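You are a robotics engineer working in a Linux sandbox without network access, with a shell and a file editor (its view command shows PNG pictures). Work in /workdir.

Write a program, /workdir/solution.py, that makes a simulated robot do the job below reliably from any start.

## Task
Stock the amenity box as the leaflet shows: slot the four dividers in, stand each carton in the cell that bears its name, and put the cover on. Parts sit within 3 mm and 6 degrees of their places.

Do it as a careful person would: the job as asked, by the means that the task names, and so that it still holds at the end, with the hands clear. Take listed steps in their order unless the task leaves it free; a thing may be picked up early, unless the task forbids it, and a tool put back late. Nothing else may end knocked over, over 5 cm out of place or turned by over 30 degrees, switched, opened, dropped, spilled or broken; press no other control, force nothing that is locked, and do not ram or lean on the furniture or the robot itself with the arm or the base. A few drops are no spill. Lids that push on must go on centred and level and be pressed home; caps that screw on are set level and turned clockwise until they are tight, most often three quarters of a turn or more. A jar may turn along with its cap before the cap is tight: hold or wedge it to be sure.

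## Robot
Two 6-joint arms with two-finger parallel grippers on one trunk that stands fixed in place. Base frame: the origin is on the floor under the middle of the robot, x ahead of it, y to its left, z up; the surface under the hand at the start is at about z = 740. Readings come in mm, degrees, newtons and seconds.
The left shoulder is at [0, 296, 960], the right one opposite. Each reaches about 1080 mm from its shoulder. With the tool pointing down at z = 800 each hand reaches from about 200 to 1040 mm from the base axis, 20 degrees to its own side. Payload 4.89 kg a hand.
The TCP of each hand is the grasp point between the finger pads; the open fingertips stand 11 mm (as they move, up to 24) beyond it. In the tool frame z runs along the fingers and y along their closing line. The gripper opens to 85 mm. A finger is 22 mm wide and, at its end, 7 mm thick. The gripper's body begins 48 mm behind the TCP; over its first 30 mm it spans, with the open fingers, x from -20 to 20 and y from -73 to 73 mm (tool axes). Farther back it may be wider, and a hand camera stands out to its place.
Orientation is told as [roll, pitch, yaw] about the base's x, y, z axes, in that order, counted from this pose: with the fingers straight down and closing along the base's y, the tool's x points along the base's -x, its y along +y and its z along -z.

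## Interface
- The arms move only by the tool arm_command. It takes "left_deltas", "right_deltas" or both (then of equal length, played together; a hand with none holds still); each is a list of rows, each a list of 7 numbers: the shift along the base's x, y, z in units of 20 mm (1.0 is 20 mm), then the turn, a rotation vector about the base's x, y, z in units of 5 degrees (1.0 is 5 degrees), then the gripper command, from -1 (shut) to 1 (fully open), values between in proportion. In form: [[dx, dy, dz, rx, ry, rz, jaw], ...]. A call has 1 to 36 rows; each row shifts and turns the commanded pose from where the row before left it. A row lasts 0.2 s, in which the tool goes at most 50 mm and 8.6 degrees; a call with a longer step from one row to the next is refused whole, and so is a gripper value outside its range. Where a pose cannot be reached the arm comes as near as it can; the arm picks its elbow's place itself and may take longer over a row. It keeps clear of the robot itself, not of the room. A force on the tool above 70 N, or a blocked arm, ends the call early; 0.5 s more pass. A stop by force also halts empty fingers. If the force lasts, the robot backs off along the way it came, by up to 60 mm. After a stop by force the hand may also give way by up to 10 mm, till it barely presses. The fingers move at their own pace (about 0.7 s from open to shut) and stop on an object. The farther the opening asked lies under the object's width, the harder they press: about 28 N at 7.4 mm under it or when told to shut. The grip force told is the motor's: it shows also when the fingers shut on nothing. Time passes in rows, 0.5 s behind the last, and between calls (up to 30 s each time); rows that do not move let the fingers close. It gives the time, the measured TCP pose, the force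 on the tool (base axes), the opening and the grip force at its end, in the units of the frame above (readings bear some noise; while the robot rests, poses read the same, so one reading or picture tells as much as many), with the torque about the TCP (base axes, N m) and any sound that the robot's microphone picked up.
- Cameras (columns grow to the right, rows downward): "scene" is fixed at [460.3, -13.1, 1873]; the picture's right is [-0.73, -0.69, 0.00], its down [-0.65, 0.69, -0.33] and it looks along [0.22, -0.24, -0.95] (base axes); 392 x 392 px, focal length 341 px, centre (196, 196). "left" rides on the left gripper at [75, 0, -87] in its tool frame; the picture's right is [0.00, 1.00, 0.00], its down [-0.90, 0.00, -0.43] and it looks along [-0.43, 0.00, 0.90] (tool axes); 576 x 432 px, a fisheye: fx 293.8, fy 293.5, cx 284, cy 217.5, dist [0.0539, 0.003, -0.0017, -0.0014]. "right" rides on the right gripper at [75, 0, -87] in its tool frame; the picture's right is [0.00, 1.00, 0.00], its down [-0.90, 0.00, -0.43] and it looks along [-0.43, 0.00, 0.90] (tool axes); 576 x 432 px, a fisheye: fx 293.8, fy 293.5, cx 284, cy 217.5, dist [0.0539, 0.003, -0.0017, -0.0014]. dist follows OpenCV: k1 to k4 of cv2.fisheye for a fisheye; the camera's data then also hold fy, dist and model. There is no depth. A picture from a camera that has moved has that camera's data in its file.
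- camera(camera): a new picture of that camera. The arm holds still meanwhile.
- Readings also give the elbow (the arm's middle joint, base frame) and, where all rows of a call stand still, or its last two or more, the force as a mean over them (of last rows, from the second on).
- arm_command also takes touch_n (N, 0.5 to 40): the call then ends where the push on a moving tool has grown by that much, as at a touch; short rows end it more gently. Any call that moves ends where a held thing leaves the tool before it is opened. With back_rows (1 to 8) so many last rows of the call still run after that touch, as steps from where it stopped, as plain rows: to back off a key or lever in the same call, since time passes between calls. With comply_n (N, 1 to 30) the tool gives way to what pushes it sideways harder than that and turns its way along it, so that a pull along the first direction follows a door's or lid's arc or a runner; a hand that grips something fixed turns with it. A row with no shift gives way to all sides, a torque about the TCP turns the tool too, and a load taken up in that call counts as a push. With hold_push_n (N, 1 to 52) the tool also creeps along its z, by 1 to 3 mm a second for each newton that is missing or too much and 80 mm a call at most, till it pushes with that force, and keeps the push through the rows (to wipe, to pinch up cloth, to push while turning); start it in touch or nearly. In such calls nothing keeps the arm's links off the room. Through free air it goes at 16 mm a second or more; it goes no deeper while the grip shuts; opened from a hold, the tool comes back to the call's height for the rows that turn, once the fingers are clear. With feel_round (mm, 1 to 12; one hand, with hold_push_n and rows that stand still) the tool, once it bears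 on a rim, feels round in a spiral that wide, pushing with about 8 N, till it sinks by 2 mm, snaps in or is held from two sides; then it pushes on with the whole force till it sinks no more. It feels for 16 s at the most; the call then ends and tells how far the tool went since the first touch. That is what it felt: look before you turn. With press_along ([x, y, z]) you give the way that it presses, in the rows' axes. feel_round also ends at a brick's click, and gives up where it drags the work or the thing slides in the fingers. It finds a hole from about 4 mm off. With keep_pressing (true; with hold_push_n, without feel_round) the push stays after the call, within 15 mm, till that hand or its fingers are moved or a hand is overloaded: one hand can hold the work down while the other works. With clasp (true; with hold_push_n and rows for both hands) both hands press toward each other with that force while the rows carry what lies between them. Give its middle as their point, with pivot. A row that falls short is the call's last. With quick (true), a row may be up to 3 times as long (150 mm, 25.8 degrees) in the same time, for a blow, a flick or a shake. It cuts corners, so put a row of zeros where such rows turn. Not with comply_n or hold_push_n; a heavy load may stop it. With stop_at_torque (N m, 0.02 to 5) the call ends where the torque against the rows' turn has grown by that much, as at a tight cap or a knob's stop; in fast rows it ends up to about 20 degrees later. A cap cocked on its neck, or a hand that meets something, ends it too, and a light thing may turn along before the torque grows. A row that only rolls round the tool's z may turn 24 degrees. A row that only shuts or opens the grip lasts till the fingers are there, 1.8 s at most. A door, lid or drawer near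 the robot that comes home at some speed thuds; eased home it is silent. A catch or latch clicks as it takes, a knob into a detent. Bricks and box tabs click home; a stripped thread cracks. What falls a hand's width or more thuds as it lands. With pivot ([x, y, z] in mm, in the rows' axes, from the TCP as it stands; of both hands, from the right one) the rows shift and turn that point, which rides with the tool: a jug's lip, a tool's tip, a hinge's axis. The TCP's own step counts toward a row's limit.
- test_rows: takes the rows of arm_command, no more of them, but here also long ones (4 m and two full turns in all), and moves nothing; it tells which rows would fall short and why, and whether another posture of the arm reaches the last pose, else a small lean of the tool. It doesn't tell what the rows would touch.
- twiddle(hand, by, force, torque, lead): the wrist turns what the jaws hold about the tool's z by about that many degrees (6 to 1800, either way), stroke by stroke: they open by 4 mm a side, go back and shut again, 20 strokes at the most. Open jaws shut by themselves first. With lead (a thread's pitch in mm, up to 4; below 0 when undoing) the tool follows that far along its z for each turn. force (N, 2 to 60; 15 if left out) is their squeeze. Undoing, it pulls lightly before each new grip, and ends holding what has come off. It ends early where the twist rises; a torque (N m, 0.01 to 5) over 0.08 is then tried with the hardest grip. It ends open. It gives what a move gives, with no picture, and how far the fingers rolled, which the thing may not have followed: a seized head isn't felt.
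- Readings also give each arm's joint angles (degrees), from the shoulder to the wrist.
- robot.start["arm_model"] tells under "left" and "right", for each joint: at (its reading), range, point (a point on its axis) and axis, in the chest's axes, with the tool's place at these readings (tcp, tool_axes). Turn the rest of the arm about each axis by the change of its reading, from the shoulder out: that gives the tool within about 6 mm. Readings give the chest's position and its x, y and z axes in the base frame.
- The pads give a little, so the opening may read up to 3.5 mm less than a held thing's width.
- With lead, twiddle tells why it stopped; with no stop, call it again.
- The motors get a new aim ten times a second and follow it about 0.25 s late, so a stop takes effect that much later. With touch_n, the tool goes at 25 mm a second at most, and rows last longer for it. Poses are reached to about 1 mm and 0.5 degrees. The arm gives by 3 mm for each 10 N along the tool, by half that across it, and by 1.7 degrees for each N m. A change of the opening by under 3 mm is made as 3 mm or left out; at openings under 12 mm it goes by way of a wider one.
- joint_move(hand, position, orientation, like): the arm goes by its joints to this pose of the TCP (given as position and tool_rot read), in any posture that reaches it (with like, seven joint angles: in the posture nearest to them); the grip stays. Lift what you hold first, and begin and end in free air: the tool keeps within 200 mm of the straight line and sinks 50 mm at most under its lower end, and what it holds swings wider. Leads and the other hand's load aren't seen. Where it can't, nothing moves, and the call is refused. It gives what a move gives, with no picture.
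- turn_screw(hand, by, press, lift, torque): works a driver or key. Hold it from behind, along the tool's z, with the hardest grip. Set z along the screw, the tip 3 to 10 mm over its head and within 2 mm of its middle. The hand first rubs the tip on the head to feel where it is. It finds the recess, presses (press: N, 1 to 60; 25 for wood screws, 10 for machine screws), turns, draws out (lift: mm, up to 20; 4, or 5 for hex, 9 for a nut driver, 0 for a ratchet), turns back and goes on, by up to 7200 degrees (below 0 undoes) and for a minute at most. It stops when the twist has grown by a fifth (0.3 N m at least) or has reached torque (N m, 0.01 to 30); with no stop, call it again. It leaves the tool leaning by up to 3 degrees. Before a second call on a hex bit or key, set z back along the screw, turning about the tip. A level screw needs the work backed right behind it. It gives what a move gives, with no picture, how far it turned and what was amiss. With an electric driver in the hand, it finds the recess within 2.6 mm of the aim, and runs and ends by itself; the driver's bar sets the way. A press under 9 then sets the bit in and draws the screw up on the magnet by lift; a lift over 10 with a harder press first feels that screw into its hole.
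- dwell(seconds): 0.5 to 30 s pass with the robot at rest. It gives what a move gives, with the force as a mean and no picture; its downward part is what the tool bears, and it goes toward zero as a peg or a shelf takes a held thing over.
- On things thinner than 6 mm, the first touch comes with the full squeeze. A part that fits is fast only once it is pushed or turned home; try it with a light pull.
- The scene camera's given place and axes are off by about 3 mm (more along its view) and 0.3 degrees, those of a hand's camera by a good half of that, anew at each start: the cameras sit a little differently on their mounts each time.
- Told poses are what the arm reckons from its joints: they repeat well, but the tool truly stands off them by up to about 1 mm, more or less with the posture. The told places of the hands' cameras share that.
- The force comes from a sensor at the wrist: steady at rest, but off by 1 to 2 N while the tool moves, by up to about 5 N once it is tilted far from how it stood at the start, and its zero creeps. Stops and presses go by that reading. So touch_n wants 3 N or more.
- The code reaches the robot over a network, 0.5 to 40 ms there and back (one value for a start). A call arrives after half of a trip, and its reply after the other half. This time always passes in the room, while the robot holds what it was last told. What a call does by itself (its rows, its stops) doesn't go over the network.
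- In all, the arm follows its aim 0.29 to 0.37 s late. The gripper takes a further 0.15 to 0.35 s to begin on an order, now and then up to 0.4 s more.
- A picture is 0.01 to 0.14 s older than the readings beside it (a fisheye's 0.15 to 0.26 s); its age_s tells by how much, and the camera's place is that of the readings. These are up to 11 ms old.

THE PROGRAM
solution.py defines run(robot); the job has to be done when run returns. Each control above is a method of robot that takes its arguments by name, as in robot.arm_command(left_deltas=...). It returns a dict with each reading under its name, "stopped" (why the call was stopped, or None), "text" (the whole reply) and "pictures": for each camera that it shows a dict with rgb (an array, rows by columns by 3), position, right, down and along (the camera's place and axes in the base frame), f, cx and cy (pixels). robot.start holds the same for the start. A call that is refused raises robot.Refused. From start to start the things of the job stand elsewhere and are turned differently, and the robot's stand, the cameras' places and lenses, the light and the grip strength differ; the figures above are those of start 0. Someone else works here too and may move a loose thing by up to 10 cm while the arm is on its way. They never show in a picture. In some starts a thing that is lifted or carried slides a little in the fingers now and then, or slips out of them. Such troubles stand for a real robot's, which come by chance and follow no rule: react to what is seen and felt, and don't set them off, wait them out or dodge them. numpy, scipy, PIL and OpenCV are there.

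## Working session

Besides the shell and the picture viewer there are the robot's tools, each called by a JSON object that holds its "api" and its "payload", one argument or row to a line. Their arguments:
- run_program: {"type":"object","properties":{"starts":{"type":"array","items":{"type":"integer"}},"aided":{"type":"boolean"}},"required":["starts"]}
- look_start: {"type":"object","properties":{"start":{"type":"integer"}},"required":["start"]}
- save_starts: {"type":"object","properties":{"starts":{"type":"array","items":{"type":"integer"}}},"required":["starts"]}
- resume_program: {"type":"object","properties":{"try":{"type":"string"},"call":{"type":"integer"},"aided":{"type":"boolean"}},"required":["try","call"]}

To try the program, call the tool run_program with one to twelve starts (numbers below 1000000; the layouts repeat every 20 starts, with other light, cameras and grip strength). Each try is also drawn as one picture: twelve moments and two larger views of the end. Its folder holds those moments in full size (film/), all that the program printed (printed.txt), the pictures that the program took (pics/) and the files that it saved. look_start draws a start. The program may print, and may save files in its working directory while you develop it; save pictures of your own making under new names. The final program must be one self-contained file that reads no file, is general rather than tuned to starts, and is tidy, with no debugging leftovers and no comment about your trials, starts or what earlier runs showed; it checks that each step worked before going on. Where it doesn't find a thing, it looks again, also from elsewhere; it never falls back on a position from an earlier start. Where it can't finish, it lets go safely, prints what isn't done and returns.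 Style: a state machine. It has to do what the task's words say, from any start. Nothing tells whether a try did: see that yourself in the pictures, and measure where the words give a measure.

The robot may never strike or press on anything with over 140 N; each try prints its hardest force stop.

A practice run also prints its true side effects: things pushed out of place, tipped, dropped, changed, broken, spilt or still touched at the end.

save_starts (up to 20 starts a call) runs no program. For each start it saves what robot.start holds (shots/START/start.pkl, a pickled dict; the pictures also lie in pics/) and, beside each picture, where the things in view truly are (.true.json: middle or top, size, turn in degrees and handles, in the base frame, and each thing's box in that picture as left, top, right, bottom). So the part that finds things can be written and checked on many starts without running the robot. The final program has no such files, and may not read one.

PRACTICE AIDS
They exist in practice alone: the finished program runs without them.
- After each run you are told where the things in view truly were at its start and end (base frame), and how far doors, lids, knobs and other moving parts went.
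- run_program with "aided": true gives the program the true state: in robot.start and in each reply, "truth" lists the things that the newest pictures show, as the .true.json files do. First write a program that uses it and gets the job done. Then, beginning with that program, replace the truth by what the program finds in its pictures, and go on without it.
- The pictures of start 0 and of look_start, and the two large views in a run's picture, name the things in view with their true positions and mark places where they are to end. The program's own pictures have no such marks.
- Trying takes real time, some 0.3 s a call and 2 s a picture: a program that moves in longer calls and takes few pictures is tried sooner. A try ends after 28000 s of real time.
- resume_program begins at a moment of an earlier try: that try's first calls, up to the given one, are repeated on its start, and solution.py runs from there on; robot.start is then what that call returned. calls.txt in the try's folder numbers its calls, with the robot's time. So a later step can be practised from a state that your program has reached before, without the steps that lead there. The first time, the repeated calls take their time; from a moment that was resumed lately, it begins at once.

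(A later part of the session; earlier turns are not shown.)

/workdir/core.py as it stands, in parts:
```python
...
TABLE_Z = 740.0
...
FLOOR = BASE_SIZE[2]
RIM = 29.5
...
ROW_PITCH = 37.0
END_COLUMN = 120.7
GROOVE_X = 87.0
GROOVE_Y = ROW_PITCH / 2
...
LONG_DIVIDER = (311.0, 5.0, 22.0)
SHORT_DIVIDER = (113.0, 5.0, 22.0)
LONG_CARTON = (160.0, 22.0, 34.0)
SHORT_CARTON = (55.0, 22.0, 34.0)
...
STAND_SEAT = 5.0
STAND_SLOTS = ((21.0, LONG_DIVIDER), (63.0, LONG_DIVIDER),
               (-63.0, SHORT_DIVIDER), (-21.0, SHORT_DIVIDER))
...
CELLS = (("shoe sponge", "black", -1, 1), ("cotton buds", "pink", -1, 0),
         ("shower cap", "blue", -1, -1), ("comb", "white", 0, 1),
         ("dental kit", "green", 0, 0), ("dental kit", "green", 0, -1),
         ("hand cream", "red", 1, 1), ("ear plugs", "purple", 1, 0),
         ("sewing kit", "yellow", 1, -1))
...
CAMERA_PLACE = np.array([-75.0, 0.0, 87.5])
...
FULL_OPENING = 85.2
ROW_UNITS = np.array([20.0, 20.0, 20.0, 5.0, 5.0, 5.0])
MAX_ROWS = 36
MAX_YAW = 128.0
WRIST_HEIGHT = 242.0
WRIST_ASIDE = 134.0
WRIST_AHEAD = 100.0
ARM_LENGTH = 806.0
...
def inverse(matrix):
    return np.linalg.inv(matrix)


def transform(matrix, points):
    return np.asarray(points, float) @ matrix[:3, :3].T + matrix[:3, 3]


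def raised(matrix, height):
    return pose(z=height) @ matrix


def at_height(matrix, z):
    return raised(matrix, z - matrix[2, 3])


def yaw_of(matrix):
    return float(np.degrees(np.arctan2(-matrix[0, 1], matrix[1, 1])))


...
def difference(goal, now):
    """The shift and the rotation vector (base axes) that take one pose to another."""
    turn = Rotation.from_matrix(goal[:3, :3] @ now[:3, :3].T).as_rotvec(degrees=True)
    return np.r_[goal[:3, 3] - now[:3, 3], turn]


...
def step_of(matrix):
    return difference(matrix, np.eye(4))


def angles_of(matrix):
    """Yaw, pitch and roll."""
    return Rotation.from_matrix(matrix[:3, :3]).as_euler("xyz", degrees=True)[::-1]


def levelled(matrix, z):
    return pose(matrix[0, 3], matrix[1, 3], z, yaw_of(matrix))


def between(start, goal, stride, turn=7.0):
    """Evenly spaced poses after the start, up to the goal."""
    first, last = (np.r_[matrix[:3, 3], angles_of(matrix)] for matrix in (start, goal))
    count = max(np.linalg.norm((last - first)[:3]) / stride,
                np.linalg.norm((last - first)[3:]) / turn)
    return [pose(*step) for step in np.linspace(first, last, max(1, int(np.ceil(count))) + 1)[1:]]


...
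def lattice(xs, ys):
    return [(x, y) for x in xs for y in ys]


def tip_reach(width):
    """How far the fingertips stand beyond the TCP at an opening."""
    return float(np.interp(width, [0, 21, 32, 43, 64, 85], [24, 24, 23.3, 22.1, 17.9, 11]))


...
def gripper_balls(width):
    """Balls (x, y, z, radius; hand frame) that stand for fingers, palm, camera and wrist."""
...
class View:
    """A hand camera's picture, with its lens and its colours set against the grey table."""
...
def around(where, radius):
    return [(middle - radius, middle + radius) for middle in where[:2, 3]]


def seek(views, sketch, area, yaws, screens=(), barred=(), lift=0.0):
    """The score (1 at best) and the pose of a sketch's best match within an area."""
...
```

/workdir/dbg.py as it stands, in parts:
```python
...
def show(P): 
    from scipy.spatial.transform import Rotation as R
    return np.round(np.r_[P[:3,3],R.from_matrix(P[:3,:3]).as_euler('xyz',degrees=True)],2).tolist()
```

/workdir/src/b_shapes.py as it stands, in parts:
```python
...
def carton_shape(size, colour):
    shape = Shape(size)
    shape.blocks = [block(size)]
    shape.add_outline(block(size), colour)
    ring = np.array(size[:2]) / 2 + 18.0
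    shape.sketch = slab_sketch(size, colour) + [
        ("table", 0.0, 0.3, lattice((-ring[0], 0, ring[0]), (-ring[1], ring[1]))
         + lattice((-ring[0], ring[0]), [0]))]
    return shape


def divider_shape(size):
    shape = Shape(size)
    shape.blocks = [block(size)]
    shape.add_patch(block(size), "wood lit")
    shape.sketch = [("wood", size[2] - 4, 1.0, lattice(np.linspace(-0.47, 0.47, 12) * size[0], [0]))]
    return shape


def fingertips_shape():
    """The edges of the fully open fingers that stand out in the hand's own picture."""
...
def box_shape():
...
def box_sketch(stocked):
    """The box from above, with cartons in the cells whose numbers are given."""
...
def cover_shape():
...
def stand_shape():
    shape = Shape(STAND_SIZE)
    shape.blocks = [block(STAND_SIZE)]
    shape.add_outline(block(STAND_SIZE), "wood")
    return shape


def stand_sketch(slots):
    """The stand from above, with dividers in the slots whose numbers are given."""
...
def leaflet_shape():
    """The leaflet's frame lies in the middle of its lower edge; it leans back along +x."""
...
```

```bash
cd /workdir && cat > src/d_arm.py <<'E'
# ---------------------------------------------------------------- the arms

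class Arm:
    """One arm with its gripper and its camera."""

    def __init__(self, robot, side):
        self.robot, self.side = robot, side
        self.sign = 1.0 if side == "left" else -1.0
        self.shoulder = (np.array(robot.start["chest position"], float)
                         + robot.start["arm_model"][side]["point"][0])
        self.opening = FULL_OPENING
        self.mount = np.zeros(3)
        self.grey = None
        self._read(robot.start)

    def _read(self, reply):
        self.pose = pose(*reply[f"{self.side}_position"], *reply[f"{self.side}_tool_rot"][::-1])
        self.force = np.array(reply[f"{self.side}_wrist_force"])
        self.width = reply[f"{self.side}_width"]
        self.grip = reply[f"{self.side}_gripper_force"]

    def _play(self, steps, **options):
        """Send steps as rows; gives the reason for a stop, or None."""
        jaw = float(np.clip(2 * self.opening / FULL_OPENING - 1, -1, 1))
        rows = [[*(step / ROW_UNITS).tolist(), jaw] for step in steps]
        for first in range(0, len(rows), MAX_ROWS):
            deltas = {f"{self.side}_deltas": rows[first:first + MAX_ROWS]}
            reply = self.robot.arm_command(**deltas, **options)
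            self._read(reply)
            if reply["stopped"]:
                return reply["stopped"]
        return None

    def move(self, *goals, stride=30.0, rest=0, **options):
        path = [self.pose]
        for goal in goals:
            path += between(path[-1], goal, stride)
        steps = [difference(after, before) for before, after in zip(path, path[1:])]
        return self._play(steps + [np.zeros(6)] * rest, **options)

    def feel(self, goal, force=5.0, stride=2.0):
        """Go slowly to the goal, or until the hand touches something."""
        return self.move(goal, stride=stride, touch_n=force)

    def set_opening(self, opening):
        self.opening = opening
        self._play([np.zeros(6)] * 4)

    def trim(self, goal):
        """Come closer to a pose than a plain move does; small steps need a run-up."""
        for _ in range(5):
            if np.abs(difference(goal, self.pose)[3:]).max() <= 0.12:
                break
            self.move(raised(goal, 2.0) @ pose(yaw=1.0))
            self.move(goal)
        for attempt in range(6):
            shift = difference(goal, self.pose)[:3]
            if np.linalg.norm(shift[:2]) <= 0.2 + 0.03 * attempt:
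                break
            shift[2] += 2.5 if shift[2] > -1.2 else 0.0
            self.move(pose(*shift) @ self.pose)

    def look(self):
        picture = self.robot.camera(camera=self.side)["pictures"][self.side]
        view = View(picture, self.width, self.grey, self.mount)
        self.grey = view.grey
        return view

    def calibrate(self, views):
        """Find how the camera sits on its mount from where it shows the open fingertips."""
        fits = []
        for view in views:
            free, view.free = view.free, np.ones_like(view.free)
            fit = fit_edges([view], fingertips_shape(), view.hand, (4, 4, 4, 0.01, 0.01, 0.01),
                            reaches=(12, 8, 4, 2, 2))
            fits.append((fit.support, (inverse(view.hand) @ fit.pose)[:3, 3]))
            view.free = free
        support, offset = max(fits, key=lambda entry: entry[0])
        if support > 0.8:
            self.mount = self.mount - offset
            for view in views:
                view.eye = transform(view.hand, CAMERA_PLACE + self.mount)

    def overreach(self, hand):
        """By how much the arm is too short for a pose (below zero where it reaches)."""
        wrist = transform(hand, (0, 0, WRIST_HEIGHT)) - self.shoulder
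        radius = max(np.hypot(*wrist[:2]), WRIST_ASIDE + 1.0)
        heading = np.arctan2(wrist[1], wrist[0]) + self.sign * np.arcsin(WRIST_ASIDE / radius)
        across = np.array([-np.sin(heading), np.cos(heading), 0.0])
        ahead = np.cross(across, hand[:3, 2])
        end = wrist - WRIST_AHEAD * ahead / np.linalg.norm(ahead)
        return float(np.linalg.norm(end - (end @ across) * across)) - ARM_LENGTH

    def parking(self):
        return pose(420.0, self.sign * 500.0, TABLE_Z + 280.0)


E
cat > src/e_plan.py <<'E'
# ---------------------------------------------------------------- things and plans

class Thing:
    """A thing on the table, and its pose (None while unknown), which follows what carries it."""

    def __init__(self, name, shape):
        self.name, self.shape = name, shape
        self.carrier, self.local = None, None

    @property
    def pose(self):
        return self.local if self.carrier is None else self.carrier.pose @ self.local

    def put(self, where, carrier=None):
        self.carrier = carrier
        self.local = where if carrier is None else inverse(carrier.pose) @ where


class Part(Thing):
    """A thing that goes into the box, and the way it is handled."""

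    offsets = (0.0,)        # places to grip, along the hand's x from the part's middle
    pitches = (0.0, 8.0, -8.0, 16.0, -16.0, 24.0, -24.0, 32.0, -32.0)
    bite = 10.0             # how far the fingertips reach below its top
    margin = 7.0            # gap at each finger on the way down
    squeeze = 0.0           # opening to ask for the grip
    hover = RIM + 20.0      # height of its underside over the table, above its seat
    lead = 0.0              # shift along the hand's x that shows it and the box best
    play = (0.5, 2.0, 1.5, 0.3, 0.5, 1.0)

    def __init__(self, name, shape, seat):
        super().__init__(name, shape)
        self.seat, self.show = seat, seat
        self.top, self.across = shape.blocks[-1][1, 2], np.ptp(shape.blocks[-1][:, 1])
        self.seated = False
        self.tries = 0


class Divider(Part):
    hover = RIM + 8.0
    play = (6.0, 0.7, 1.0, 0.1, 0.2, 0.5)

    def __init__(self, name, size, seat):
        super().__init__(name, divider_shape(size), seat)
        self.show = seat.copy()
        if size == LONG_DIVIDER:
            self.offsets, self.lead = (-70.0,), -22.0
            self.show[1, 3] = 0.0
        else:
            self.lead = -28.0
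            self.show[0, 3] *= 0.65


class Carton(Part):
    squeeze = 18.0
    play = (6.0, 1.0, 2.0, 0.3, 3.0, 1.0)

    def __init__(self, name, colour, column, row):
        size = SHORT_CARTON if column else LONG_CARTON
        seat = pose(column * END_COLUMN, row * ROW_PITCH, FLOOR)
        super().__init__(f"{name} carton", carton_shape(size, colour), seat)
        self.colour = colour
        self.offsets = (0.0, 8.0, -8.0) if column else (0.0, 20.0, -20.0, 40.0, -40.0)


class Cover(Part):
    pitches = (0.0,)
    bite = 16.0
    margin = 10.0
    hover = RIM + 24.0
    lead = 35.0
    play = (4.0, 0.5, 3.0, 0.2, 2.0, 3.0)

    def __init__(self):
        super().__init__("cover", cover_shape(), pose(z=FLOOR, yaw=90.0))


class Grasp:
    """Which arm takes a part, the hand's pose in the part's frame, and the part's turn in its seat."""

    def __init__(self, arm, hand, turn):
        self.arm, self.hand, self.turn = arm, hand, turn


def solids(things):
    return [(thing.shape, thing.pose) for thing in things]


def part_balls(shape, held):
    """Points (as balls, hand frame) along the lower edges of a held part."""
    low, high = shape.blocks[0]
    xs, ys = (np.linspace(low[k], high[k], int((high[k] - low[k]) / 15) + 2) for k in (0, 1))
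    outline = lattice(xs, ys[[0, -1]]) + lattice(xs[[0, -1]], ys)
    points = transform(held, [(x, y, 0.0) for x, y in outline])
    return np.c_[points, np.zeros(len(points))]


def clearance(balls, hands, obstacles):
    """The least gap between balls that ride on the hand, at these poses, and the obstacles."""
    centres = np.concatenate([transform(hand, balls[:, :3]) for hand in hands])
    radii = np.tile(balls[:, 3], len(hands))
    least = (centres[:, 2] - radii).min() - TABLE_Z
    for shape, where in obstacles:
        local = transform(inverse(where), centres)
        for low, high in shape.blocks:
            outside = np.maximum(low - local, local - high)
            gaps = np.linalg.norm(np.maximum(outside, 0), axis=1) + np.minimum(outside.max(1), 0)
            least = min(least, (gaps - radii).min())
    return float(least)


def plan_grasp(arms, part, seat, obstacles):
    """The best grasp that is clear and in reach both where the part stands and at its seat."""
    balls = gripper_balls(part.across + 2 * part.margin)
    options = []
    for arm, offset, pitch, flip, turn in itertools.product(
            arms, part.offsets, part.pitches, (0.0, 180.0), (0.0, 180.0)):
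        depth = part.bite - 7.0 * abs(np.sin(np.radians(pitch)))
        hand = (pose(yaw=flip) @ pose(offset, 0.0, part.top - depth, pitch=pitch)
                @ pose(z=tip_reach(part.across)))
        taking, leaving = part.pose @ hand, seat @ pose(yaw=turn) @ hand
        yaws = np.abs([yaw_of(taking), yaw_of(leaving)])
        if yaws.max() > MAX_YAW or max(arm.overreach(raised(taking, 45.0)),
                                       arm.overreach(raised(leaving, 45.0))) > 0:
            continue
        cost = (abs(pitch) + 0.25 * abs(offset - part.offsets[0]) + 0.03 * yaws.sum()
                + 0.01 * abs(yaw_of(taking) - yaw_of(leaving)) + 12.0 * arms.index(arm))
        options.append((cost, taking, Grasp(arm, hand, turn)))
    best, least = None, np.inf
    for cost, taking, grasp in sorted(options, key=lambda option: option[0]):
        if cost >= least:
            break
        gap = clearance(balls, [taking, raised(taking, 40.0)], obstacles)
        cost += 5.0 * max(0.0, 4.0 - gap)
        if gap > -3.0 and cost < least:
            best, least = grasp, cost
    return best


def plan_route(start, goal, balls, obstacles):
    """Poses that lead to the goal: straight if that is clear, else over or round what is in the way."""
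    ends = [clearance(balls, [end], obstacles) for end in (start, goal)]
    best, widest = None, -np.inf
    for rise, detour in ((None, 0), (0, 0), (25, 0), (50, 0), (0, 80), (25, 80), (50, 160), (100, 160)):
        route = [goal]
        if rise is not None:
            z = max(start[2, 3], goal[2, 3]) + rise
            middle = between(start, goal, np.inf, 180.0)[0] if False else None
            route = [at_height(start, z), at_height(goal, z), goal]
            if detour:
                legs = between(route[0], route[1], 5.0)
                route.insert(1, pose(x=-detour) @ legs[len(legs) // 2])
        level = [start, goal] if rise is None else route[:-1]
        path = [step for leg in zip(level, level[1:]) for step in between(*leg, 12.0, 4.0)]
        gap = clearance(balls, [level[0], *path], obstacles)
        if gap >= (min(12.0, *ends) - 0.5 if rise is None else 10.0):
            return route
        if gap > widest:
            best, widest = route, gap
    return best


E
sed -i '/middle = between(start, goal, np.inf/d' src/e_plan.py
cat > src/f_job.py <<'E'
# ---------------------------------------------------------------- the job

WORK_AREA = ((280.0, 1120.0), (-720.0, 720.0))
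ON_TABLE = (8.0, 8.0, 0.7, 0.15, 0.15, 8.0)
MAX_TRIES = 8


class State(enum.Enum):
    SURVEY = enum.auto()
    CHOOSE = enum.auto()
    APPROACH = enum.auto()
    SEARCH = enum.auto()
    GRASP = enum.auto()
    CARRY = enum.auto()
    INSERT = enum.auto()
    CHECK = enum.auto()
    DROPPED = enum.auto()
    FINISH = enum.auto()
    DONE = enum.auto()


class Job:
    """The state machine: each state has a method that does its step and names the next state."""

    def __init__(self, robot):
        self.left, self.right = Arm(robot, "left"), Arm(robot, "right")
        self.leaflet = Thing("leaflet", leaflet_shape())
        self.box = Thing("box", box_shape())
        self.stand = Thing("stand", stand_shape())
        self.dividers = [
            Divider("first long divider", LONG_DIVIDER, pose(0.0, GROOVE_Y, FLOOR)),
            Divider("second long divider", LONG_DIVIDER, pose(0.0, -GROOVE_Y, FLOOR)),
            Divider("first short divider", SHORT_DIVIDER, pose(-GROOVE_X, 0.0, FLOOR, 90.0)),
            Divider("second short divider", SHORT_DIVIDER, pose(GROOVE_X, 0.0, FLOOR, 90.0))]
        self.cartons = [Carton(*cell) for cell in CELLS]
        self.cover = Cover()
        self.parts = [*self.dividers, *self.cartons, self.cover]
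        self.part, self.grasp, self.arm = None, None, self.left

    def run(self):
        state = State.SURVEY
        while state is not State.DONE:
            state = getattr(self, f"on_{state.name.lower()}")()

    # ------------------------------------------------------------ seeing

    def others(self, *left_out):
        things = [self.leaflet, self.box, self.stand, *self.parts]
        return solids(thing for thing in things if thing.local is not None and thing not in left_out)

    def sketch_of(self, thing):
        if thing is self.box:
            return box_sketch([n for n, carton in enumerate(self.cartons) if carton.seated])
        if thing is self.stand:
            return stand_sketch([n for n, part in enumerate(self.dividers) if part.carrier is thing])
        return thing.shape.sketch

    def refit(self, thing, views, guess, least=0.55, reaches=(8, 5, 3, 2, 2)):
        """Take a thing's pose from its edges near a guess, if enough of them bear it out."""
        before, load = (thing.local, thing.carrier), [p for p in self.parts if p.carrier is thing]
        thing.put(guess)
        fit = fit_edges(views, thing.shape, guess, ON_TABLE, self.others(thing), reaches)
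        if fit.support < least or fit.count < 20:
            thing.local, thing.carrier = before
            return False
        thing.put(levelled(fit.pose, guess[2, 3]))
        return True

    def discover(self, thing, views, area, least=0.4):
        """Search an area for a thing; spots taken by other things are left out."""
        fixed = [t for t in (self.leaflet, self.box, self.stand, self.cover)
                 if t is not thing and t.local is not None]
        barred = [(transform(t.pose, (x, 0, 0))[:2], 20.0) for t in self.cartons
                  if t is not thing and t.local is not None and t.shape.size[0] == thing.shape.size[0]
                  for x in np.linspace(-0.5, 0.5, 7) * t.shape.size[0]]
        yaws = np.arange(0.0, 180.0 if thing in self.parts else 360.0, 5.0)
        for _ in range(4):
            score, where = seek(views, self.sketch_of(thing), area, yaws, solids(fixed), barred)
            if score < 0.4:
                break
            if self.refit(thing, views, where, least, reaches=(5, 3, 2, 2)):
                return True
            barred.append((where[:2, 3], 25.0))
        return False

    def locate(self, thing, view):
        """Find a thing where it was, or nearby if it has been moved."""
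        return (self.refit(thing, [view], thing.pose)
                or self.discover(thing, [view], around(thing.pose, 130.0), least=0.55))

    def measure_held(self, view):
        """Fit the held part in the picture; it may have slid along the fingers."""
        part = self.part
        for slide in (0.0, 5.0, -5.0, 10.0, -10.0, 15.0, -15.0):
            guess = view.hand @ part.local @ pose(x=slide)
            fit = fit_edges([view], part.shape, guess, part.play, reaches=(10, 6, 3, 2, 2))
            if fit.support > 0.55 and fit.spread[0] < 0.6:
                part.local = inverse(view.hand) @ fit.pose
                return True
        return False

    # ------------------------------------------------------------ moving

    def travel(self, arm, goal, rest=3):
        """Go to a pose clear of everything, with what the hand holds."""
        balls = gripper_balls(max(arm.width, arm.opening))
        load = [part for part in self.parts if part.carrier is arm]
        for part in load:
            balls = np.r_[balls, part_balls(part.shape, part.local)]
        route = plan_route(arm.pose, goal, balls, self.others(*load))
        return arm.move(*route, rest=rest)

    def take_turn(self, arm):
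        """Clear the way for one arm."""
        other = self.right if arm is self.left else self.left
        if np.linalg.norm(difference(other.parking(), other.pose)[:3]) > 20.0:
            self.travel(other, other.parking(), rest=0)
        self.arm = arm

    def holding(self):
        return self.arm.grip > 3.0 and self.arm.width > max(2.0, self.part.squeeze + 1.0)

    def hand_at(self, seat):
        """The hand's pose that brings the held part to a pose in the box."""
        return self.box.pose @ seat @ pose(yaw=self.grasp.turn) @ inverse(self.part.local)

    # ------------------------------------------------------------ states

    def on_survey(self):
        views = []
        for arm, spots in ((self.left, (pose(450, 250, 1080), pose(680, 200, 1100, pitch=-15))),
                           (self.right, (pose(450, -350, 1080), pose(700, -350, 1090, pitch=-15)))):
            self.take_turn(arm)
            own = []
            for spot in spots:
                self.travel(arm, spot)
                own.append(arm.look())
            arm.calibrate(own)
            views += own
        score, where = seek(views, self.leaflet.shape.sketch, ((600, 1100), (-400, 400)),
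                            np.arange(-40.0, 41.0, 4.0))
        if score > 0.4:
            self.leaflet.put(where)
        if not (self.discover(self.box, views, WORK_AREA) and self.discover(self.stand, views, WORK_AREA)):
            return State.FINISH
        for divider, (y, _) in zip(self.dividers, STAND_SLOTS):
            divider.put(self.stand.pose @ pose(0.0, y, STAND_SEAT), self.stand)
        for part in (self.cover, *self.cartons):
            self.discover(part, views, WORK_AREA)
        return State.CHOOSE

    def on_choose(self):
        self.part = next((part for part in self.parts if not part.seated), None)
        if self.part is None or self.part.tries >= MAX_TRIES:
            return State.FINISH
        self.part.tries += 1
        return State.SEARCH if self.part.local is None else State.APPROACH

    def on_search(self):
        return State.FINISH

    def on_approach(self):
        """Come down over the part in two stages, looking at each, as it may have been moved."""
        part = self.part
        for height in (45.0, part.bite + 8.0):
            arms = [self.left, self.right] if part.pose[1, 3] > 60.0 else [self.right, self.left]
            self.grasp = plan_grasp(arms, part, self.box.pose @ part.seat, self.others(part))
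            if self.grasp is None:
                return State.FINISH
            self.take_turn(self.grasp.arm)
            self.arm.opening = part.across + 2 * part.margin
            before = part.pose
            self.travel(self.arm, raised(before @ self.grasp.hand, height))
            if not self.locate(part.carrier or part, self.arm.look()):
                return State.SEARCH
            if np.linalg.norm(difference(part.pose, before)[:3]) > 12.0:
                return State.CHOOSE
        return State.GRASP

    def on_grasp(self):
        arm, part = self.arm, self.part
        goal = part.pose @ self.grasp.hand
        arm.move(at_height(goal, arm.pose[2, 3] - 2.0))
        if arm.feel(goal, force=6.0):
            arm.move(raised(arm.pose, 30.0))
            return State.CHOOSE
        arm.set_opening(part.squeeze)
        if not self.holding():
            arm.set_opening(part.across + 2 * part.margin)
            arm.move(raised(arm.pose, 30.0))
            return State.CHOOSE
        part.put(part.pose, arm)
        arm.move(raised(arm.pose, 20.0), stride=5.0)
        return State.CARRY

    def on_carry(self):
        """Bring the part over its seat, and measure it and the box in one picture."""
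        arm, part = self.arm, self.part
        spot = self.hand_at(at_height(part.show, part.hover))
        if self.holding():
            self.travel(arm, pose(*(part.lead * levelled(spot, 0.0)[:3, 0])) @ spot)
        if not self.holding():
            return State.DROPPED
        view = arm.look()
        self.measure_held(view)
        self.locate(self.box, view)
        return State.INSERT

    def on_insert(self):
        arm, part = self.arm, self.part
        goal = self.hand_at(part.seat)
        above = raised(goal, part.hover - FLOOR - 4.0)
        arm.move(above)
        if part not in self.cartons:
            arm.trim(above)
        arm.feel(at_height(arm.pose, goal[2, 3] - 4.0), force=5.0, stride=1.5)
        if not self.holding():
            return State.DROPPED
        if arm.pose[2, 3] > goal[2, 3] + 2.5:
            arm.move(above, stride=5.0)
            part.tries += 1
            return State.CARRY if part.tries < MAX_TRIES else State.FINISH
        arm.set_opening(part.across + 7.0)
        part.put(self.box.pose @ part.seat, self.box)
        arm.move(raised(arm.pose, 40.0), stride=6.0, rest=3)
        return State.CHECK

    def on_check(self):
        part = self.part
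        view = self.arm.look()
        fit_edges([view], part.shape, part.pose, ON_TABLE, self.others(part))
        part.seated = True
        return State.CHOOSE

    def on_dropped(self):
        self.part.put(None)
        self.arm.move(raised(self.arm.pose, 80.0), rest=3)
        self.arm.look()
        self.part.seated = True
        return State.CHOOSE

    def on_finish(self):
        for arm in (self.arm, self.right if self.arm is self.left else self.left):
            self.travel(arm, arm.parking(), rest=0)
        missing = [part.name for part in self.parts if not part.seated]
        print("Not done: " + ", ".join(missing) if missing else "The box is stocked and covered.")
        return State.DONE


def run(robot):
    Job(robot).run()
E
cat > src/z_dev.py <<'E'


# ================================================================ development logging
import pickle as _pk
_LOG = []
_f = lambda P: " ".join("%.1f" % v for v in (*P[:3, 3], *angles_of(P)))
_NPIC = [0]
def _wrap_state(name):
    fn = getattr(Job, name)
    def w(self):
        nxt = fn(self)
        print(f"== {name} {self.part.name if self.part else ''} -> {nxt.name}")
        if name == "on_survey":
            for t in (self.leaflet, self.box, self.stand, *self.cartons, self.cover):
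                print("   ", t.name, _f(t.pose) if t.local is not None else None)
        return nxt
    setattr(Job, name, w)
for _n in [n for n in dir(Job) if n.startswith("on_")]:
    _wrap_state(_n)
_play0 = Arm._play
def _play(self, steps, **o):
    s = _play0(self, steps, **o)
    print(f"  {self.side[0]} n{len(steps)} {o or ''} -> {_f(self.pose)} F{self.force.tolist()} T{self._T} w{self.width} g{self.grip} t{self._t}", ("STOP " + str(s)) if s else "")
    return s
Arm._play = _play
_read0 = Arm._read
def _read(self, r):
    _read0(self, r); self._t = r["t"]; self._T = r[f"{self.side}_ft_torque"]
Arm._read = _read
_look0 = Arm.look
def _look(self):
    v = _look0(self); v.n = _NPIC[0]; _NPIC[0] += 1
    _LOG.append(("look", v.n, self.side, self.width, v.grey, self.mount.copy()))
    print(f"  look {v.n}")
    return v
Arm.look = _look
_fit0 = fit_edges
def fit_edges(views, shape, guess, leeway, others=(), reaches=(8, 5, 3, 2, 2)):
    r = _fit0(views, shape, guess, leeway, others, reaches)
    _LOG.append(("fit", [v.n for v in views], tuple(shape.size), shape.colours[0], guess, leeway, [(np.array(s.blocks), p) for s, p in others], reaches, r.pose, r.support))
    print(f"  fit#{len(_LOG)-1} v{[v.n for v in views]} {shape.size[0]:.0f} {shape.colours[0]} sup {r.support:.2f} n{r.count} at {_f(r.pose)} d {np.round(step_of(inverse(guess) @ r.pose), 1).tolist()} sx {r.spread[0]:.2f}")
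    return r
_run0 = run
def run(robot):
    try:
        _run0(robot)
    finally:
        _pk.dump(_LOG, open("log.pkl", "wb"))
        print("\n" * 60)
E
cat > build.sh <<'E'
cat src/[a-m]_*.py > core.py
if [ "$1" = final ]; then cp core.py solution.py; elif [ "$1" = dev ]; then cat core.py src/z_dev.py $2 > solution.py; fi
E
sed -i 's/    shape.add_outline(block(size), colour)/    shape.add_outline(block(size), "white lit" if colour == "white" else colour)/' src/b_shapes.py
sh build.sh dev && python3 -c "import solution" && python3 -c "
import pickle;s=pickle.load(open('shots/0/start.pkl','rb'));print([k for k in s])"
```

```text
['stopped', 'text', 't', 'left_position', 'left_tool_rot', 'left_wrist_force', 'left_ft_torque', 'left_width', 'left_gripper_force', 'left_joint angles', 'left_elbow', 'right_position', 'right_tool_rot', 'right_wrist_force', 'right_ft_torque', 'right_width', 'right_gripper_force', 'right_joint angles', 'right_elbow', 'chest position', 'chest axes', 'pictures', 'arm_model']
```

```bash
cd /workdir && python3 - <<'E'
s=open('src/z_dev.py').read()
s=s.replace('''_run0 = run
def run(robot):
    try:
        _run0(robot)
''','''_init0 = Job.__init__
_JOB = []
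def _init(self, robot):
    _init0(self, robot); _JOB.append(self)
Job.__init__ = _init
class _Spy:
    def __init__(s, r): s._r = r
    def __getattr__(s, k): return getattr(s._r, k)
    def camera(s, **k):
        o = s._r.camera(**k)
        tr = o.get("truth")
        if tr:
            if isinstance(tr, dict): tr = tr.get("things", tr)
            _LOG.append(("truth", _NPIC[0], tr))
            p = _JOB[0].part if _JOB else None
            if p is not None:
                key = " ".join(p.name.split()[-2:])
                print("  truth", [(t["centre"], t["yaw"], t["tilt"]) for t in tr if key in t["name"] or t["name"] == "amenity box"])
        return o
_run0 = run
def run(robot):
    try:
        _run0(_Spy(robot))
''')
open('src/z_dev.py','w').write(s)
E
sh build.sh dev
```

```text
(no output)
```

{"api": "run_program", "payload": {
  "starts": [0],
  "aided": true
}}

```text
start 0: the program ran to its end; ended at 121 s after 85 calls; force stops 0; side effects: none; picture: runs/008_start0/film.png
truly, at the start (base frame, mm): amenity box middle [786.0, -70.0, 755.0], turned -89.0 degrees; long divider middle [727.0, 268.0, 756.0], turned -15.0 degrees; short divider middle [706.0, 187.0, 756.0], turned -15.0 degrees; long divider middle [716.0, 228.0, 756.0], turned -15.0 degrees; short divider middle [695.0, 146.0, 756.0], turned -15.0 degrees; shower cap carton middle [928.0, -334.0, 757.0], turned 20.0 degrees; cotton buds carton middle [552.0, -454.0, 757.0], turned 68.0 degrees; shoe sponge carton middle [782.0, -510.0, 757.0], turned -4.0 degrees; dental kit carton middle [742.0, -368.0, 757.0], turned -83.0 degrees; dental kit carton middle [965.0, -454.0, 757.0], turned -178.0 degrees; comb carton middle [829.0, -368.0, 757.0],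 turned -99.0 degrees; sewing kit carton middle [591.0, -376.0, 757.0], turned -24.0 degrees; ear plugs carton middle [709.0, -538.0, 757.0], turned -93.0 degrees; hand cream carton middle [675.0, -391.0, 757.0], turned 45.0 degrees; bamboo cover middle [603.0, -120.0, 771.0], turned 85.0 degrees; divider stand middle [711.0, 207.0, 746.0], turned -105.0 degrees
truly, at the end (base frame, mm): amenity box middle [786.0, -70.0, 755.0], turned -89.0 degrees; long divider middle [727.0, 268.0, 756.0], turned -15.0 degrees; short divider middle [706.0, 187.0, 756.0], turned -15.0 degrees; long divider middle [716.0, 228.0, 756.0], turned -15.0 degrees; short divider middle [695.0, 146.0, 756.0], turned -15.0 degrees; shower cap carton middle [928.0, -334.0, 757.0], turned 20.0 degrees; cotton buds carton middle [552.0, -454.0, 757.0], turned 68.0 degrees; shoe sponge carton middle [782.0, -510.0, 757.0], turned -4.0 degrees; dental kit carton middle [742.0, -368.0, 757.0], turned -83.0 degrees; dental kit carton middle [965.0, -454.0, 757.0], turned -178.0 degrees; comb carton middle [829.0, -368.0, 757.0], turned -99.0 degrees; sewing kit carton middle [591.0, -376.0, 757.0], turned -24.0 degrees; ear plugs carton middle [709.0, -538.0, 757.0], turned -93.0 degrees; hand cream carton middle [675.0, -391.0, 757.0], turned 45.0 degrees; bamboo cover middle [603.0, -120.0, 771.0], turned 85.0 degrees
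.0 796.8 -15.0 0.1 0.0 F[-0.2, 0.0, 0.6] T[-0.01, -0.03, 0.02] w18.8 g0.0 t98.6 
  l n8 {'touch_n': 6.0} -> 638.2 205.0 780.4 -15.0 0.1 0.0 F[-0.1, 0.3, 0.9] T[-0.05, -0.04, 0.01] w18.8 g0.0 t100.9 
  l n4  -> 638.2 205.0 780.4 -14.5 0.1 0.0 F[-0.4, -0.3, 1.0] T[0.03, -0.08, 0.01] w0.0 g22.6 t102.9 
  l n4  -> 638.2 205.0 780.3 -14.5 0.1 0.0 F[0.0, -0.2, 0.8] T[0.01, -0.02, 0.0] w18.8 g0.0 t104.8 
  l n1  -> 637.7 205.2 810.3 -14.5 0.0 0.0 F[-0.3, -0.2, -0.2] T[0.01, -0.06, 0.01] w18.8 g0.0 t105.6 
== on_grasp first long divider -> CHOOSE
== on_choose first long divider -> APPROACH
  l n4  -> 639.0 204.9 826.7 -15.0 0.1 0.0 F[-0.3, 0.2, -0.4] T[-0.05, -0.07, 0.0] w18.8 g0.1 t107.0 
  truth [([786.0, -70.0, 755.0], -89.0, 0), ([727.0, 268.0, 756.0], -15.0, 0), ([716.0, 228.0, 756.0], -15.0, 0)]
  look 18
  fit#69 v[18] 90 wood sup 0.91 n109 at 711.5 207.6 739.0 165.3 -0.0 0.0 d [0.1, -0.2, -1.0, 0.0, -0.0, 0.1] sx 0.22
  l n4  -> 638.3 205.1 798.4 -14.5 -0.2 -0.3 F[0.2, -0.2, 0.4] T[0.01, 0.01, 0.0] w18.8 g0.2 t108.6 
  truth [([786.0, -70.0, 755.0], -89.0, 0), ([727.0, 268.0, 756.0], -15.0, 0), ([716.0, 228.0, 756.0], -15.0, 0)]
  look 19
  fit#72 v[19] 90 wood sup 0.86 n75 at 711.4 207.6 739.1 165.3 -0.0 0.0 d [0.1, 0.1, -0.9, 0.0, -0.0, -0.0] sx 0.26
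== on_approach first long divider -> GRASP
  l n1  -> 638.4 204.9 796.4 -14.9 0.0 0.3 F[-0.5, 0.2, 0.5] T[-0.05, -0.07, 0.01] w18.8 g0.2 t109.5 
  l n8 {'touch_n': 6.0} -> 638.3 204.9 781.6 -14.9 -0.1 0.3 F[0.1, -0.4, 0.5] T[0.03, 0.01, 0.01] w18.8 g0.0 t111.8 
  l n4  -> 638.4 205.0 781.6 -14.9 0.2 -0.2 F[-0.3, -0.4, 1.0] T[0.03, -0.06, 0.01] w0.0 g22.4 t113.8 
  l n4  -> 638.4 205.0 781.6 -14.9 0.2 -0.2 F[-0.2, -0.5, 0.8] T[0.05, -0.04, 0.0] w18.8 g0.1 t115.6 
  l n1  -> 638.4 205.0 811.5 -14.9 0.0 -0.1 F[-0.5, 0.8, -0.3] T[-0.13, -0.1, 0.0] w18.8 g0.0 t116.5 
== on_grasp first long divider -> CHOOSE
== on_choose first long divider -> FINISH
  l n15  -> 418.5 500.3 1020.1 -0.1 0.0 -0.3 F[-0.5, 0.1, 0.0] T[-0.03, -0.09, 0.01] w18.8 g0.1 t120.1 
  r n1  -> 419.9 -499.6 1019.9 -0.3 0.4 -0.3 F[-0.4, 0.2, 0.0] T[-0.04, -0.04, 0.01] w85.2 g0.0 t121.0 
Not done: first long divider, second long divider, first short divider, second short divider, shoe sponge carton, cotton buds carton, shower cap carton, comb carton, dental kit carton, dental kit carton, hand cream carton, ear plugs carton, sewing kit carton, cover
== on_finish first long divider -> DONE
```

```bash
cd /workdir && python3 - <<'E'
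s=open('src/z_dev.py').read()
s=s.replace('_LOG = []\n','''_LOG = []
_print = print
_TXT = open("log.txt", "w") if __name__ != "offline" else None
def print(*a):
    _print(*a, file=_TXT, flush=True)
    if not str(a[0]).startswith(("  ", "==")): _print(*a)
''').replace('        print("\\n" * 60)\n','')
open('src/z_dev.py','w').write(s)
s=open('src/e_plan.py').read()
s=s.replace('''    @property
    def pose(self):''','''    @property
    def known(self):
        return self.local is not None and getattr(self.carrier, "known", True)

    @property
    def pose(self):''')
open('src/e_plan.py','w').write(s)
s=open('src/f_job.py').read()
s=s.replace('''        for divider, (y, _) in zip(self.dividers, STAND_SLOTS):
            divider.put(self.stand.pose @ pose(0.0, y, STAND_SEAT), self.stand)
''','').replace('''        self.cartons = [Carton''','''        for divider, (y, _) in zip(self.dividers, STAND_SLOTS):
            divider.carrier, divider.local = self.stand, pose(0.0, y, STAND_SEAT)
        self.cartons = [Carton''')
s=s.replace('thing.local is not None','thing.known').replace('t.local is not None','t.known').replace('State.SEARCH if self.part.local is None else State.APPROACH','State.APPROACH if self.part.known else State.SEARCH')
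s=s.replace("before, load = (thing.local, thing.carrier), [p for p in self.parts if p.carrier is thing]","before = thing.local, thing.carrier")
open('src/f_job.py','w').write(s)
E
sh build.sh dev
```

```text
(no output)
```

{"api": "run_program", "payload": {
  "starts": [0],
  "aided": true
}}

```text
start 0: the program ran to its end; ended at 182 s after 126 calls; force stops 0; side effects: none; picture: runs/009_start0/film.png
truly, at the start (base frame, mm): amenity box middle [786.0, -70.0, 755.0], turned -89.0 degrees; long divider middle [727.0, 268.0, 756.0], turned -15.0 degrees; short divider middle [706.0, 187.0, 756.0], turned -15.0 degrees; long divider middle [716.0, 228.0, 756.0], turned -15.0 degrees; short divider middle [695.0, 146.0, 756.0], turned -15.0 degrees; shower cap carton middle [928.0, -334.0, 757.0], turned 20.0 degrees; cotton buds carton middle [552.0, -454.0, 757.0], turned 68.0 degrees; shoe sponge carton middle [782.0, -510.0, 757.0], turned -4.0 degrees; dental kit carton middle [742.0, -368.0, 757.0], turned -83.0 degrees; dental kit carton middle [965.0, -454.0, 757.0], turned -178.0 degrees; comb carton middle [829.0, -368.0, 757.0], turned -99.0 degrees; sewing kit carton middle [591.0, -376.0, 757.0], turned -24.0 degrees; ear plugs carton middle [709.0, -538.0, 757.0], turned -93.0 degrees; hand cream carton middle [675.0, -391.0, 757.0], turned 45.0 degrees; bamboo cover middle [603.0, -120.0, 771.0], turned 85.0 degrees; divider stand middle [711.0, 207.0, 746.0], turned -105.0 degrees
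truly, at the end (base frame, mm): amenity box middle [786.0, -70.0, 755.0], turned -89.0 degrees; long divider middle [768.0, -71.0, 758.0], turned -89.0 degrees; short divider middle [789.0, -157.0, 758.0], turned 1.0 degrees; long divider middle [805.0, -70.0, 758.0], turned -89.0 degrees; short divider middle [785.0, 17.0, 758.0], turned 1.0 degrees; shower cap carton middle [928.0, -334.0, 757.0], turned 20.0 degrees; cotton buds carton middle [552.0, -454.0, 757.0], turned 68.0 degrees; shoe sponge carton middle [782.0, -510.0, 757.0], turned -4.0 degrees; dental kit carton middle [742.0, -368.0, 757.0], turned -83.0 degrees; dental kit carton middle [965.0, -454.0, 757.0], turned -178.0 degrees; comb carton middle [829.0, -368.0, 757.0], turned -99.0 degrees; sewing kit carton middle [591.0, -376.0, 757.0], turned -24.0 degrees; ear plugs carton middle [709.0, -538.0, 757.0], turned -93.0 degrees; hand cream carton middle [675.0, -391.0, 757.0], turned 45.0 degrees; bamboo cover middle [603.0, -120.0, 771.0], turned 85.0 degrees
Not done: shoe sponge carton, cotton buds carton, shower cap carton, comb carton, dental kit carton, dental kit carton, hand cream carton, ear plugs carton, sewing kit carton, cover
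```

```bash
cd /workdir && sed -i 's/print("  truth", \[/print("  truth", [/' src/z_dev.py; grep -v truth runs/009_start0/log.txt | cut -c1-170 | sed -n '9,75p'; echo; grep -v truth runs/009_start0/log.txt | cut -c1-170 | grep -E "touch|sup|==" | sed -n '52,100p'
```

```text
  r n9  -> 450.3 -349.3 1079.8 0.0 0.0 0.0 F[-0.6, -0.5, -0.3] T[0.08, -0.09, -0.01] w85.2 g0.1 t13.6 
  look 2
  r n12  -> 699.7 -350.4 1090.0 -0.0 -14.8 -0.3 F[-1.5, 0.3, -0.3] T[-0.03, -0.21, 0.0] w85.2 g0.0 t16.7 
  look 3
  fit#10 v[2] 22 black sup 1.00 n46 at 450.0 -349.9 1081.4 -0.0 0.0 0.0 d [-0.1, -0.7, 1.2, 0.0, -0.0, 0.0] sx 0.17
  fit#11 v[3] 22 black sup 0.96 n44 at 698.9 -350.9 1091.1 -0.1 -14.9 -0.3 d [-0.1, -0.7, 1.2, -0.0, -0.0, 0.0] sx 0.17
  fit#12 v[0, 1, 2, 3] 335 wood sup 0.77 n2924 at 787.5 -70.7 738.0 -88.7 0.1 0.2 d [1.7, 0.5, -2.0, 0.2, 0.1, 0.3] sx 0.11
  fit#13 v[0, 1, 2, 3] 90 wood sup 0.87 n581 at 711.6 207.9 738.1 -14.6 0.0 0.1 d [3.0, 2.8, -1.9, 0.1, 0.0, 0.4] sx 0.19
  fit#14 v[0, 1, 2, 3] 137 wood sup 0.97 n1469 at 603.7 -119.8 736.9 175.1 -0.0 -0.1 d [-5.6, -1.7, -3.1, -0.1, -0.0, 0.1] sx 0.12
  fit#15 v[0, 1, 2, 3] 55 black sup 0.32 n59 at 773.6 -497.2 740.0 -4.4 0.0 -0.0 d [-0.4, -3.2, 0.0, -0.0, 0.0, -3.4] sx 1.27
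  fit#16 v[0, 1, 2, 3] 55 black sup 0.40 n34 at 473.8 -625.9 739.9 95.7 -0.0 0.0 d [8.9, -1.8, -0.1, 0.0, -0.0, -0.3] sx 2.01
  fit#17 v[0, 1, 2, 3] 55 black sup 0.29 n25 at 460.2 -471.3 740.0 15.8 -0.0 0.0 d [2.3, 0.2, -0.0, 0.0, -0.0, 2.8] sx 0.52
  fit#18 v[0, 1, 2, 3] 55 black sup 0.30 n27 at 471.3 -568.6 740.0 41.7 -0.0 0.0 d [2.5, -3.5, 0.0, 0.0, -0.0, -4.3] sx 0.62
  fit#19 v[0, 1, 2, 3] 55 pink sup 0.99 n107 at 551.2 -455.5 739.9 67.9 -0.0 -0.0 d [-4.8, -9.3, -0.1, -0.0, 0.0, -11.1] sx 0.33
  fit#20 v[0, 1, 2, 3] 55 blue sup 0.97 n299 at 929.8 -335.4 738.6 19.8 -0.0 -0.0 d [1.0, -2.8, -1.4, -0.0, -0.0, 3.8] sx 0.45
  fit#21 v[0, 1, 2, 3] 160 white lit sup 0.62 n456 at 828.9 -369.3 739.8 80.5 0.0 -0.0 d [-0.6, 2.0, -0.2, -0.0, 0.0, -0.5] sx 0.30
  fit#22 v[0, 1, 2, 3] 160 green sup 0.96 n694 at 742.3 -369.5 739.3 96.5 -0.0 -0.1 d [1.0, -4.4, -0.7, -0.1, -0.0, 0.5] sx 0.23
  fit#23 v[0, 1, 2, 3] 160 green sup 0.97 n710 at 968.3 -457.2 736.1 1.4 -0.0 -0.0 d [8.2, -3.5, -3.9, -0.0, -0.0, -0.6] sx 0.47
  fit#24 v[0, 1, 2, 3] 55 red sup 0.91 n252 at 674.8 -391.6 739.6 45.0 0.0 -0.0 d [2.2, -0.5, -0.4, -0.0, 0.0, -5.0] sx 0.22
  fit#25 v[0, 1, 2, 3] 55 purple sup 0.99 n144 at 708.6 -539.4 739.9 87.2 0.0 -0.0 d [-0.0, -2.6, -0.1, -0.0, 0.0, 6.2] sx 0.40
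  fit#26 v[0, 1, 2, 3] 55 yellow sup 0.75 n95 at 590.3 -377.3 740.3 155.7 0.0 0.0 d [-5.8, -0.3, 0.3, 0.0, 0.0, 2.7] sx 0.35
== on_survey  -> CHOOSE
    leaflet 922.0 -58.0 740.0 0.0 0.0 0.0
    box 787.5 -70.7 740.0 -88.7 0.0 0.0
    stand 711.6 207.9 740.0 -14.6 0.0 0.0
    shoe sponge carton None
    cotton buds carton 551.2 -455.5 740.0 67.9 0.0 0.0
    shower cap carton 929.8 -335.4 740.0 19.8 0.0 0.0
    comb carton 828.9 -369.3 740.0 80.5 0.0 0.0
    dental kit carton 742.3 -369.5 740.0 96.5 0.0 0.0
    dental kit carton 968.3 -457.2 740.0 1.4 0.0 0.0
    hand cream carton 674.8 -391.6 740.0 45.0 0.0 0.0
    ear plugs carton 708.6 -539.4 740.0 87.2 0.0 0.0
    sewing kit carton 590.3 -377.3 740.0 155.7 0.0 0.0
    cover 603.7 -119.8 740.0 175.1 0.0 0.0
== on_choose first long divider -> APPROACH
  r n11  -> 420.0 -499.9 1019.1 0.1 -0.3 0.3 F[-0.5, 0.3, 0.1] T[-0.03, -0.04, 0.0] w85.2 g0.0 t26.8 
  l n17  -> 648.8 246.3 825.3 -14.2 -0.1 0.3 F[0.2, 0.6, -0.3] T[-0.13, 0.01, 0.02] w18.8 g0.1 t30.9 
  look 4
  fit#29 v[4] 90 wood sup 0.93 n111 at 711.8 207.5 738.8 -14.8 -0.0 0.0 d [0.3, -0.4, -1.2, 0.0, -0.0, -0.2] sx 0.23
  l n4  -> 650.0 245.6 799.6 -14.8 0.2 -0.2 F[-0.4, 0.6, 0.6] T[-0.1, -0.05, -0.01] w18.8 g0.1 t32.4 
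  look 5
  fit#32 v[5] 90 wood sup 0.95 n84 at 711.6 207.6 738.8 -14.8 -0.0 0.0 d [-0.2, 0.1, -1.2, 0.0, -0.0, 0.1] sx 0.25
== on_approach first long divider -> GRASP
  l n1  -> 649.3 245.6 797.5 -14.8 -0.1 0.2 F[0.4, 0.2, 0.2] T[-0.04, 0.05, 0.03] w18.8 g0.1 t33.4 
  l n9 {'touch_n': 6.0} -> 649.1 246.2 781.5 -14.8 0.2 -0.2 F[-0.1, 0.2, 0.1] T[-0.05, -0.01, 0.0] w18.8 g0.1 t35.8 
  l n4  -> 649.0 246.2 781.5 -14.9 0.2 -0.2 F[0.2, -0.2, 0.3] T[0.02, 0.03, 0.0] w4.8 g25.4 t37.8 
  l n4  -> 649.1 246.0 801.6 -14.8 0.2 -0.2 F[0.0, 0.3, -0.5] T[-0.04, 0.02, -0.02] w4.8 g25.1 t39.3 
== on_grasp first long divider -> CARRY
  l n17  -> 785.5 21.6 813.5 -89.1 0.0 -0.2 F[-0.4, 0.0, 0.5] T[0.0, -0.06, 0.0] w4.8 g25.4 t43.4 
  look 6
  fit#35 v[6] 311 wood lit sup 0.89 n81 at 786.8 -49.1 777.5 -89.1 -0.3 -0.0 d [-0.2, 0.1, -0.0, -0.0, -0.0, -0.2] sx 0.18
  fit#36 v[6] 335 wood sup 0.76 n266 at 786.7 -70.6 739.5 -88.6 0.0 -0.0 d [-0.1, -0.8, -0.5, -0.0, 0.0, 0.1] sx 0.08
== on_carry first long divider -> INSERT
  l n1  -> 803.0 -0.2 810.6 -88.5 0.0 -0.2 F[-0.1, 0.2, -0.4] T[-0.04, 0.0, 0.01] w4.8 g25.1 t44.3 
  l n1  -> 804.2 -0.4 811.4 -87.5 0.7 -0.2 F[-0.3, 0.4, -0.3] T[-0.09, -0.04, 0.0] w4.8 g25.2 t45.2 
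  l n1  -> 803.6 0.6 810.5 -88.5 0.0 -0.2 F[-0.1, 0.2, -0.1] T[-0.04, -0.02, -0.01] w4.8 g25.2 t46.0 
  l n1  -> 802.7 -0.2 812.4 -87.5 0.1 -0.2 F[0.2, -0.1, -0.2] T[-0.01, 0.04, 0.0] w4.8 g24.9 t46.9 
  l n1  -> 804.3 -0.1 810.0 -88.5 0.1 -0.2 F[-0.1, 0.2, 0.4] T[-0.04, -0.02, 0.02] w4.8 g25.2 t47.7 
  l n1  -> 803.5 0.7 812.1 -88.5 0.1 -0.2 F[-0.3, 0.3, 0.1] T[-0.05, -0.03, 0.01] w4.8 g25.4 t48.5 
  l n1  -> 803.5 -0.8 809.9 -88.5 0.1 -0.2 F[0.1, 0.6, -0.1] T[-0.07, 0.03, 0.0] w4.8 g25.6 t49.4 
  l n1  -> 803.5 0.8 813.2 -88.5 0.1 -0.2 F[-0.6, -0.1, 0.0] T[0.02, -0.1, 0.0] w4.8 g25.6 t50.2 
  l n1  -> 803.4 -0.7 810.0 -88.5 0.1 -0.2 F[0.1, -0.3, 0.1] T[0.04, 0.01, 0.01] w4.8 g25.3 t51.1 
  l n1  -> 803.3 0.4 812.8 -88.5 0.1 -0.2 F[-0.3, 0.1, 0.0] T[-0.03, -0.05, 0.0] w4.8 g25.5 t51.9 
  l n1  -> 804.0 -0.3 809.6 -88.5 0.1 -0.2 F[0.2, 0.2, 0.2] T[-0.02, 0.03, 0.0] w4.8 g24.8 t52.8 
  l n20 {'touch_n': 5.0} -> 803.8 -0.3 783.9 -88.6 0.1 -0.2 F[-0.1, 0.2, 1.1] T[-0.01, -0.01, 0.02] w4.8 g25.3 t57.5 STOP stopped in row 20 (left hand): the force on the 
  l n4  -> 803.8 -0.3 783.9 -88.6 0.1 -0.2 F[-0.1, 0.2, 0.2] T[-0.05, -0.02, 0.04] w12.0 g0.0 t59.3 

== on_grasp first short divider -> CARRY
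  fit#61 v[14] 113 wood lit sup 1.00 n46 at 757.1 -15.7 776.8 1.4 0.1 -0.0 d [-0.5, -0.8, -1.1, 0.0, 0.1, 0.2] sx 0.25
  fit#62 v[14] 335 wood sup 0.56 n392 at 786.7 -70.0 738.8 -88.7 0.0 0.0 d [-0.3, -0.4, -1.2, 0.0, 0.0, -0.2] sx 0.15
== on_carry first short divider -> INSERT
  l n20 {'touch_n': 5.0} -> 784.8 16.7 783.5 1.3 -0.2 0.1 F[-0.7, 0.1, 0.6] T[-0.03, -0.09, 0.02] w4.8 g25.2 t134.7 STOP stopped in row 20 (left hand): the force on the t
== on_insert first short divider -> CHECK
  fit#65 v[15] 113 wood lit sup 0.93 n93 at 785.4 16.8 747.6 1.4 0.0 0.0 d [0.6, -0.1, 0.1, 0.0, 0.0, 0.1] sx 0.25
== on_check first short divider -> CHOOSE
== on_choose second short divider -> APPROACH
  fit#68 v[16] 90 wood sup 0.96 n227 at 711.4 207.1 739.1 -14.7 0.0 -0.0 d [0.1, -0.5, -0.9, -0.0, 0.0, 0.0] sx 0.09
  fit#71 v[17] 90 wood sup 0.98 n225 at 711.6 207.5 739.1 -14.7 -0.0 0.0 d [0.1, 0.4, -0.9, 0.0, -0.0, -0.0] sx 0.09
== on_approach second short divider -> GRASP
  l n8 {'touch_n': 6.0} -> 703.3 187.8 781.1 -14.6 -8.2 0.1 F[-0.7, 0.2, 0.6] T[-0.01, -0.06, 0.01] w18.8 g0.2 t146.7 
== on_grasp second short divider -> CARRY
  fit#74 v[18] 113 wood lit sup 0.87 n33 at 759.4 -126.9 777.9 1.1 -0.2 0.0 d [-1.1, 0.1, 1.1, -0.0, -0.1, -0.2] sx 0.36
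  fit#75 v[18] 335 wood sup 0.56 n373 at 786.7 -69.8 739.2 -88.7 0.1 -0.0 d [-0.3, 0.1, -0.8, -0.0, 0.1, 0.1] sx 0.18
== on_carry second short divider -> INSERT
  l n22 {'touch_n': 5.0} -> 787.0 -157.2 783.3 1.3 -8.4 0.2 F[-1.6, 0.7, 0.8] T[-0.07, -0.21, -0.01] w4.8 g25.5 t171.2 STOP stopped in row 21 (left hand): the force on th
== on_insert second short divider -> CHECK
  fit#78 v[19] 113 wood lit sup 0.93 n93 at 789.6 -156.9 747.6 1.3 0.0 0.0 d [0.8, -0.2, 0.1, 0.0, 0.0, -0.0] sx 0.88
== on_check second short divider -> CHOOSE
== on_choose shoe sponge carton -> SEARCH
== on_search shoe sponge carton -> FINISH
== on_finish shoe sponge carton -> DONE
```

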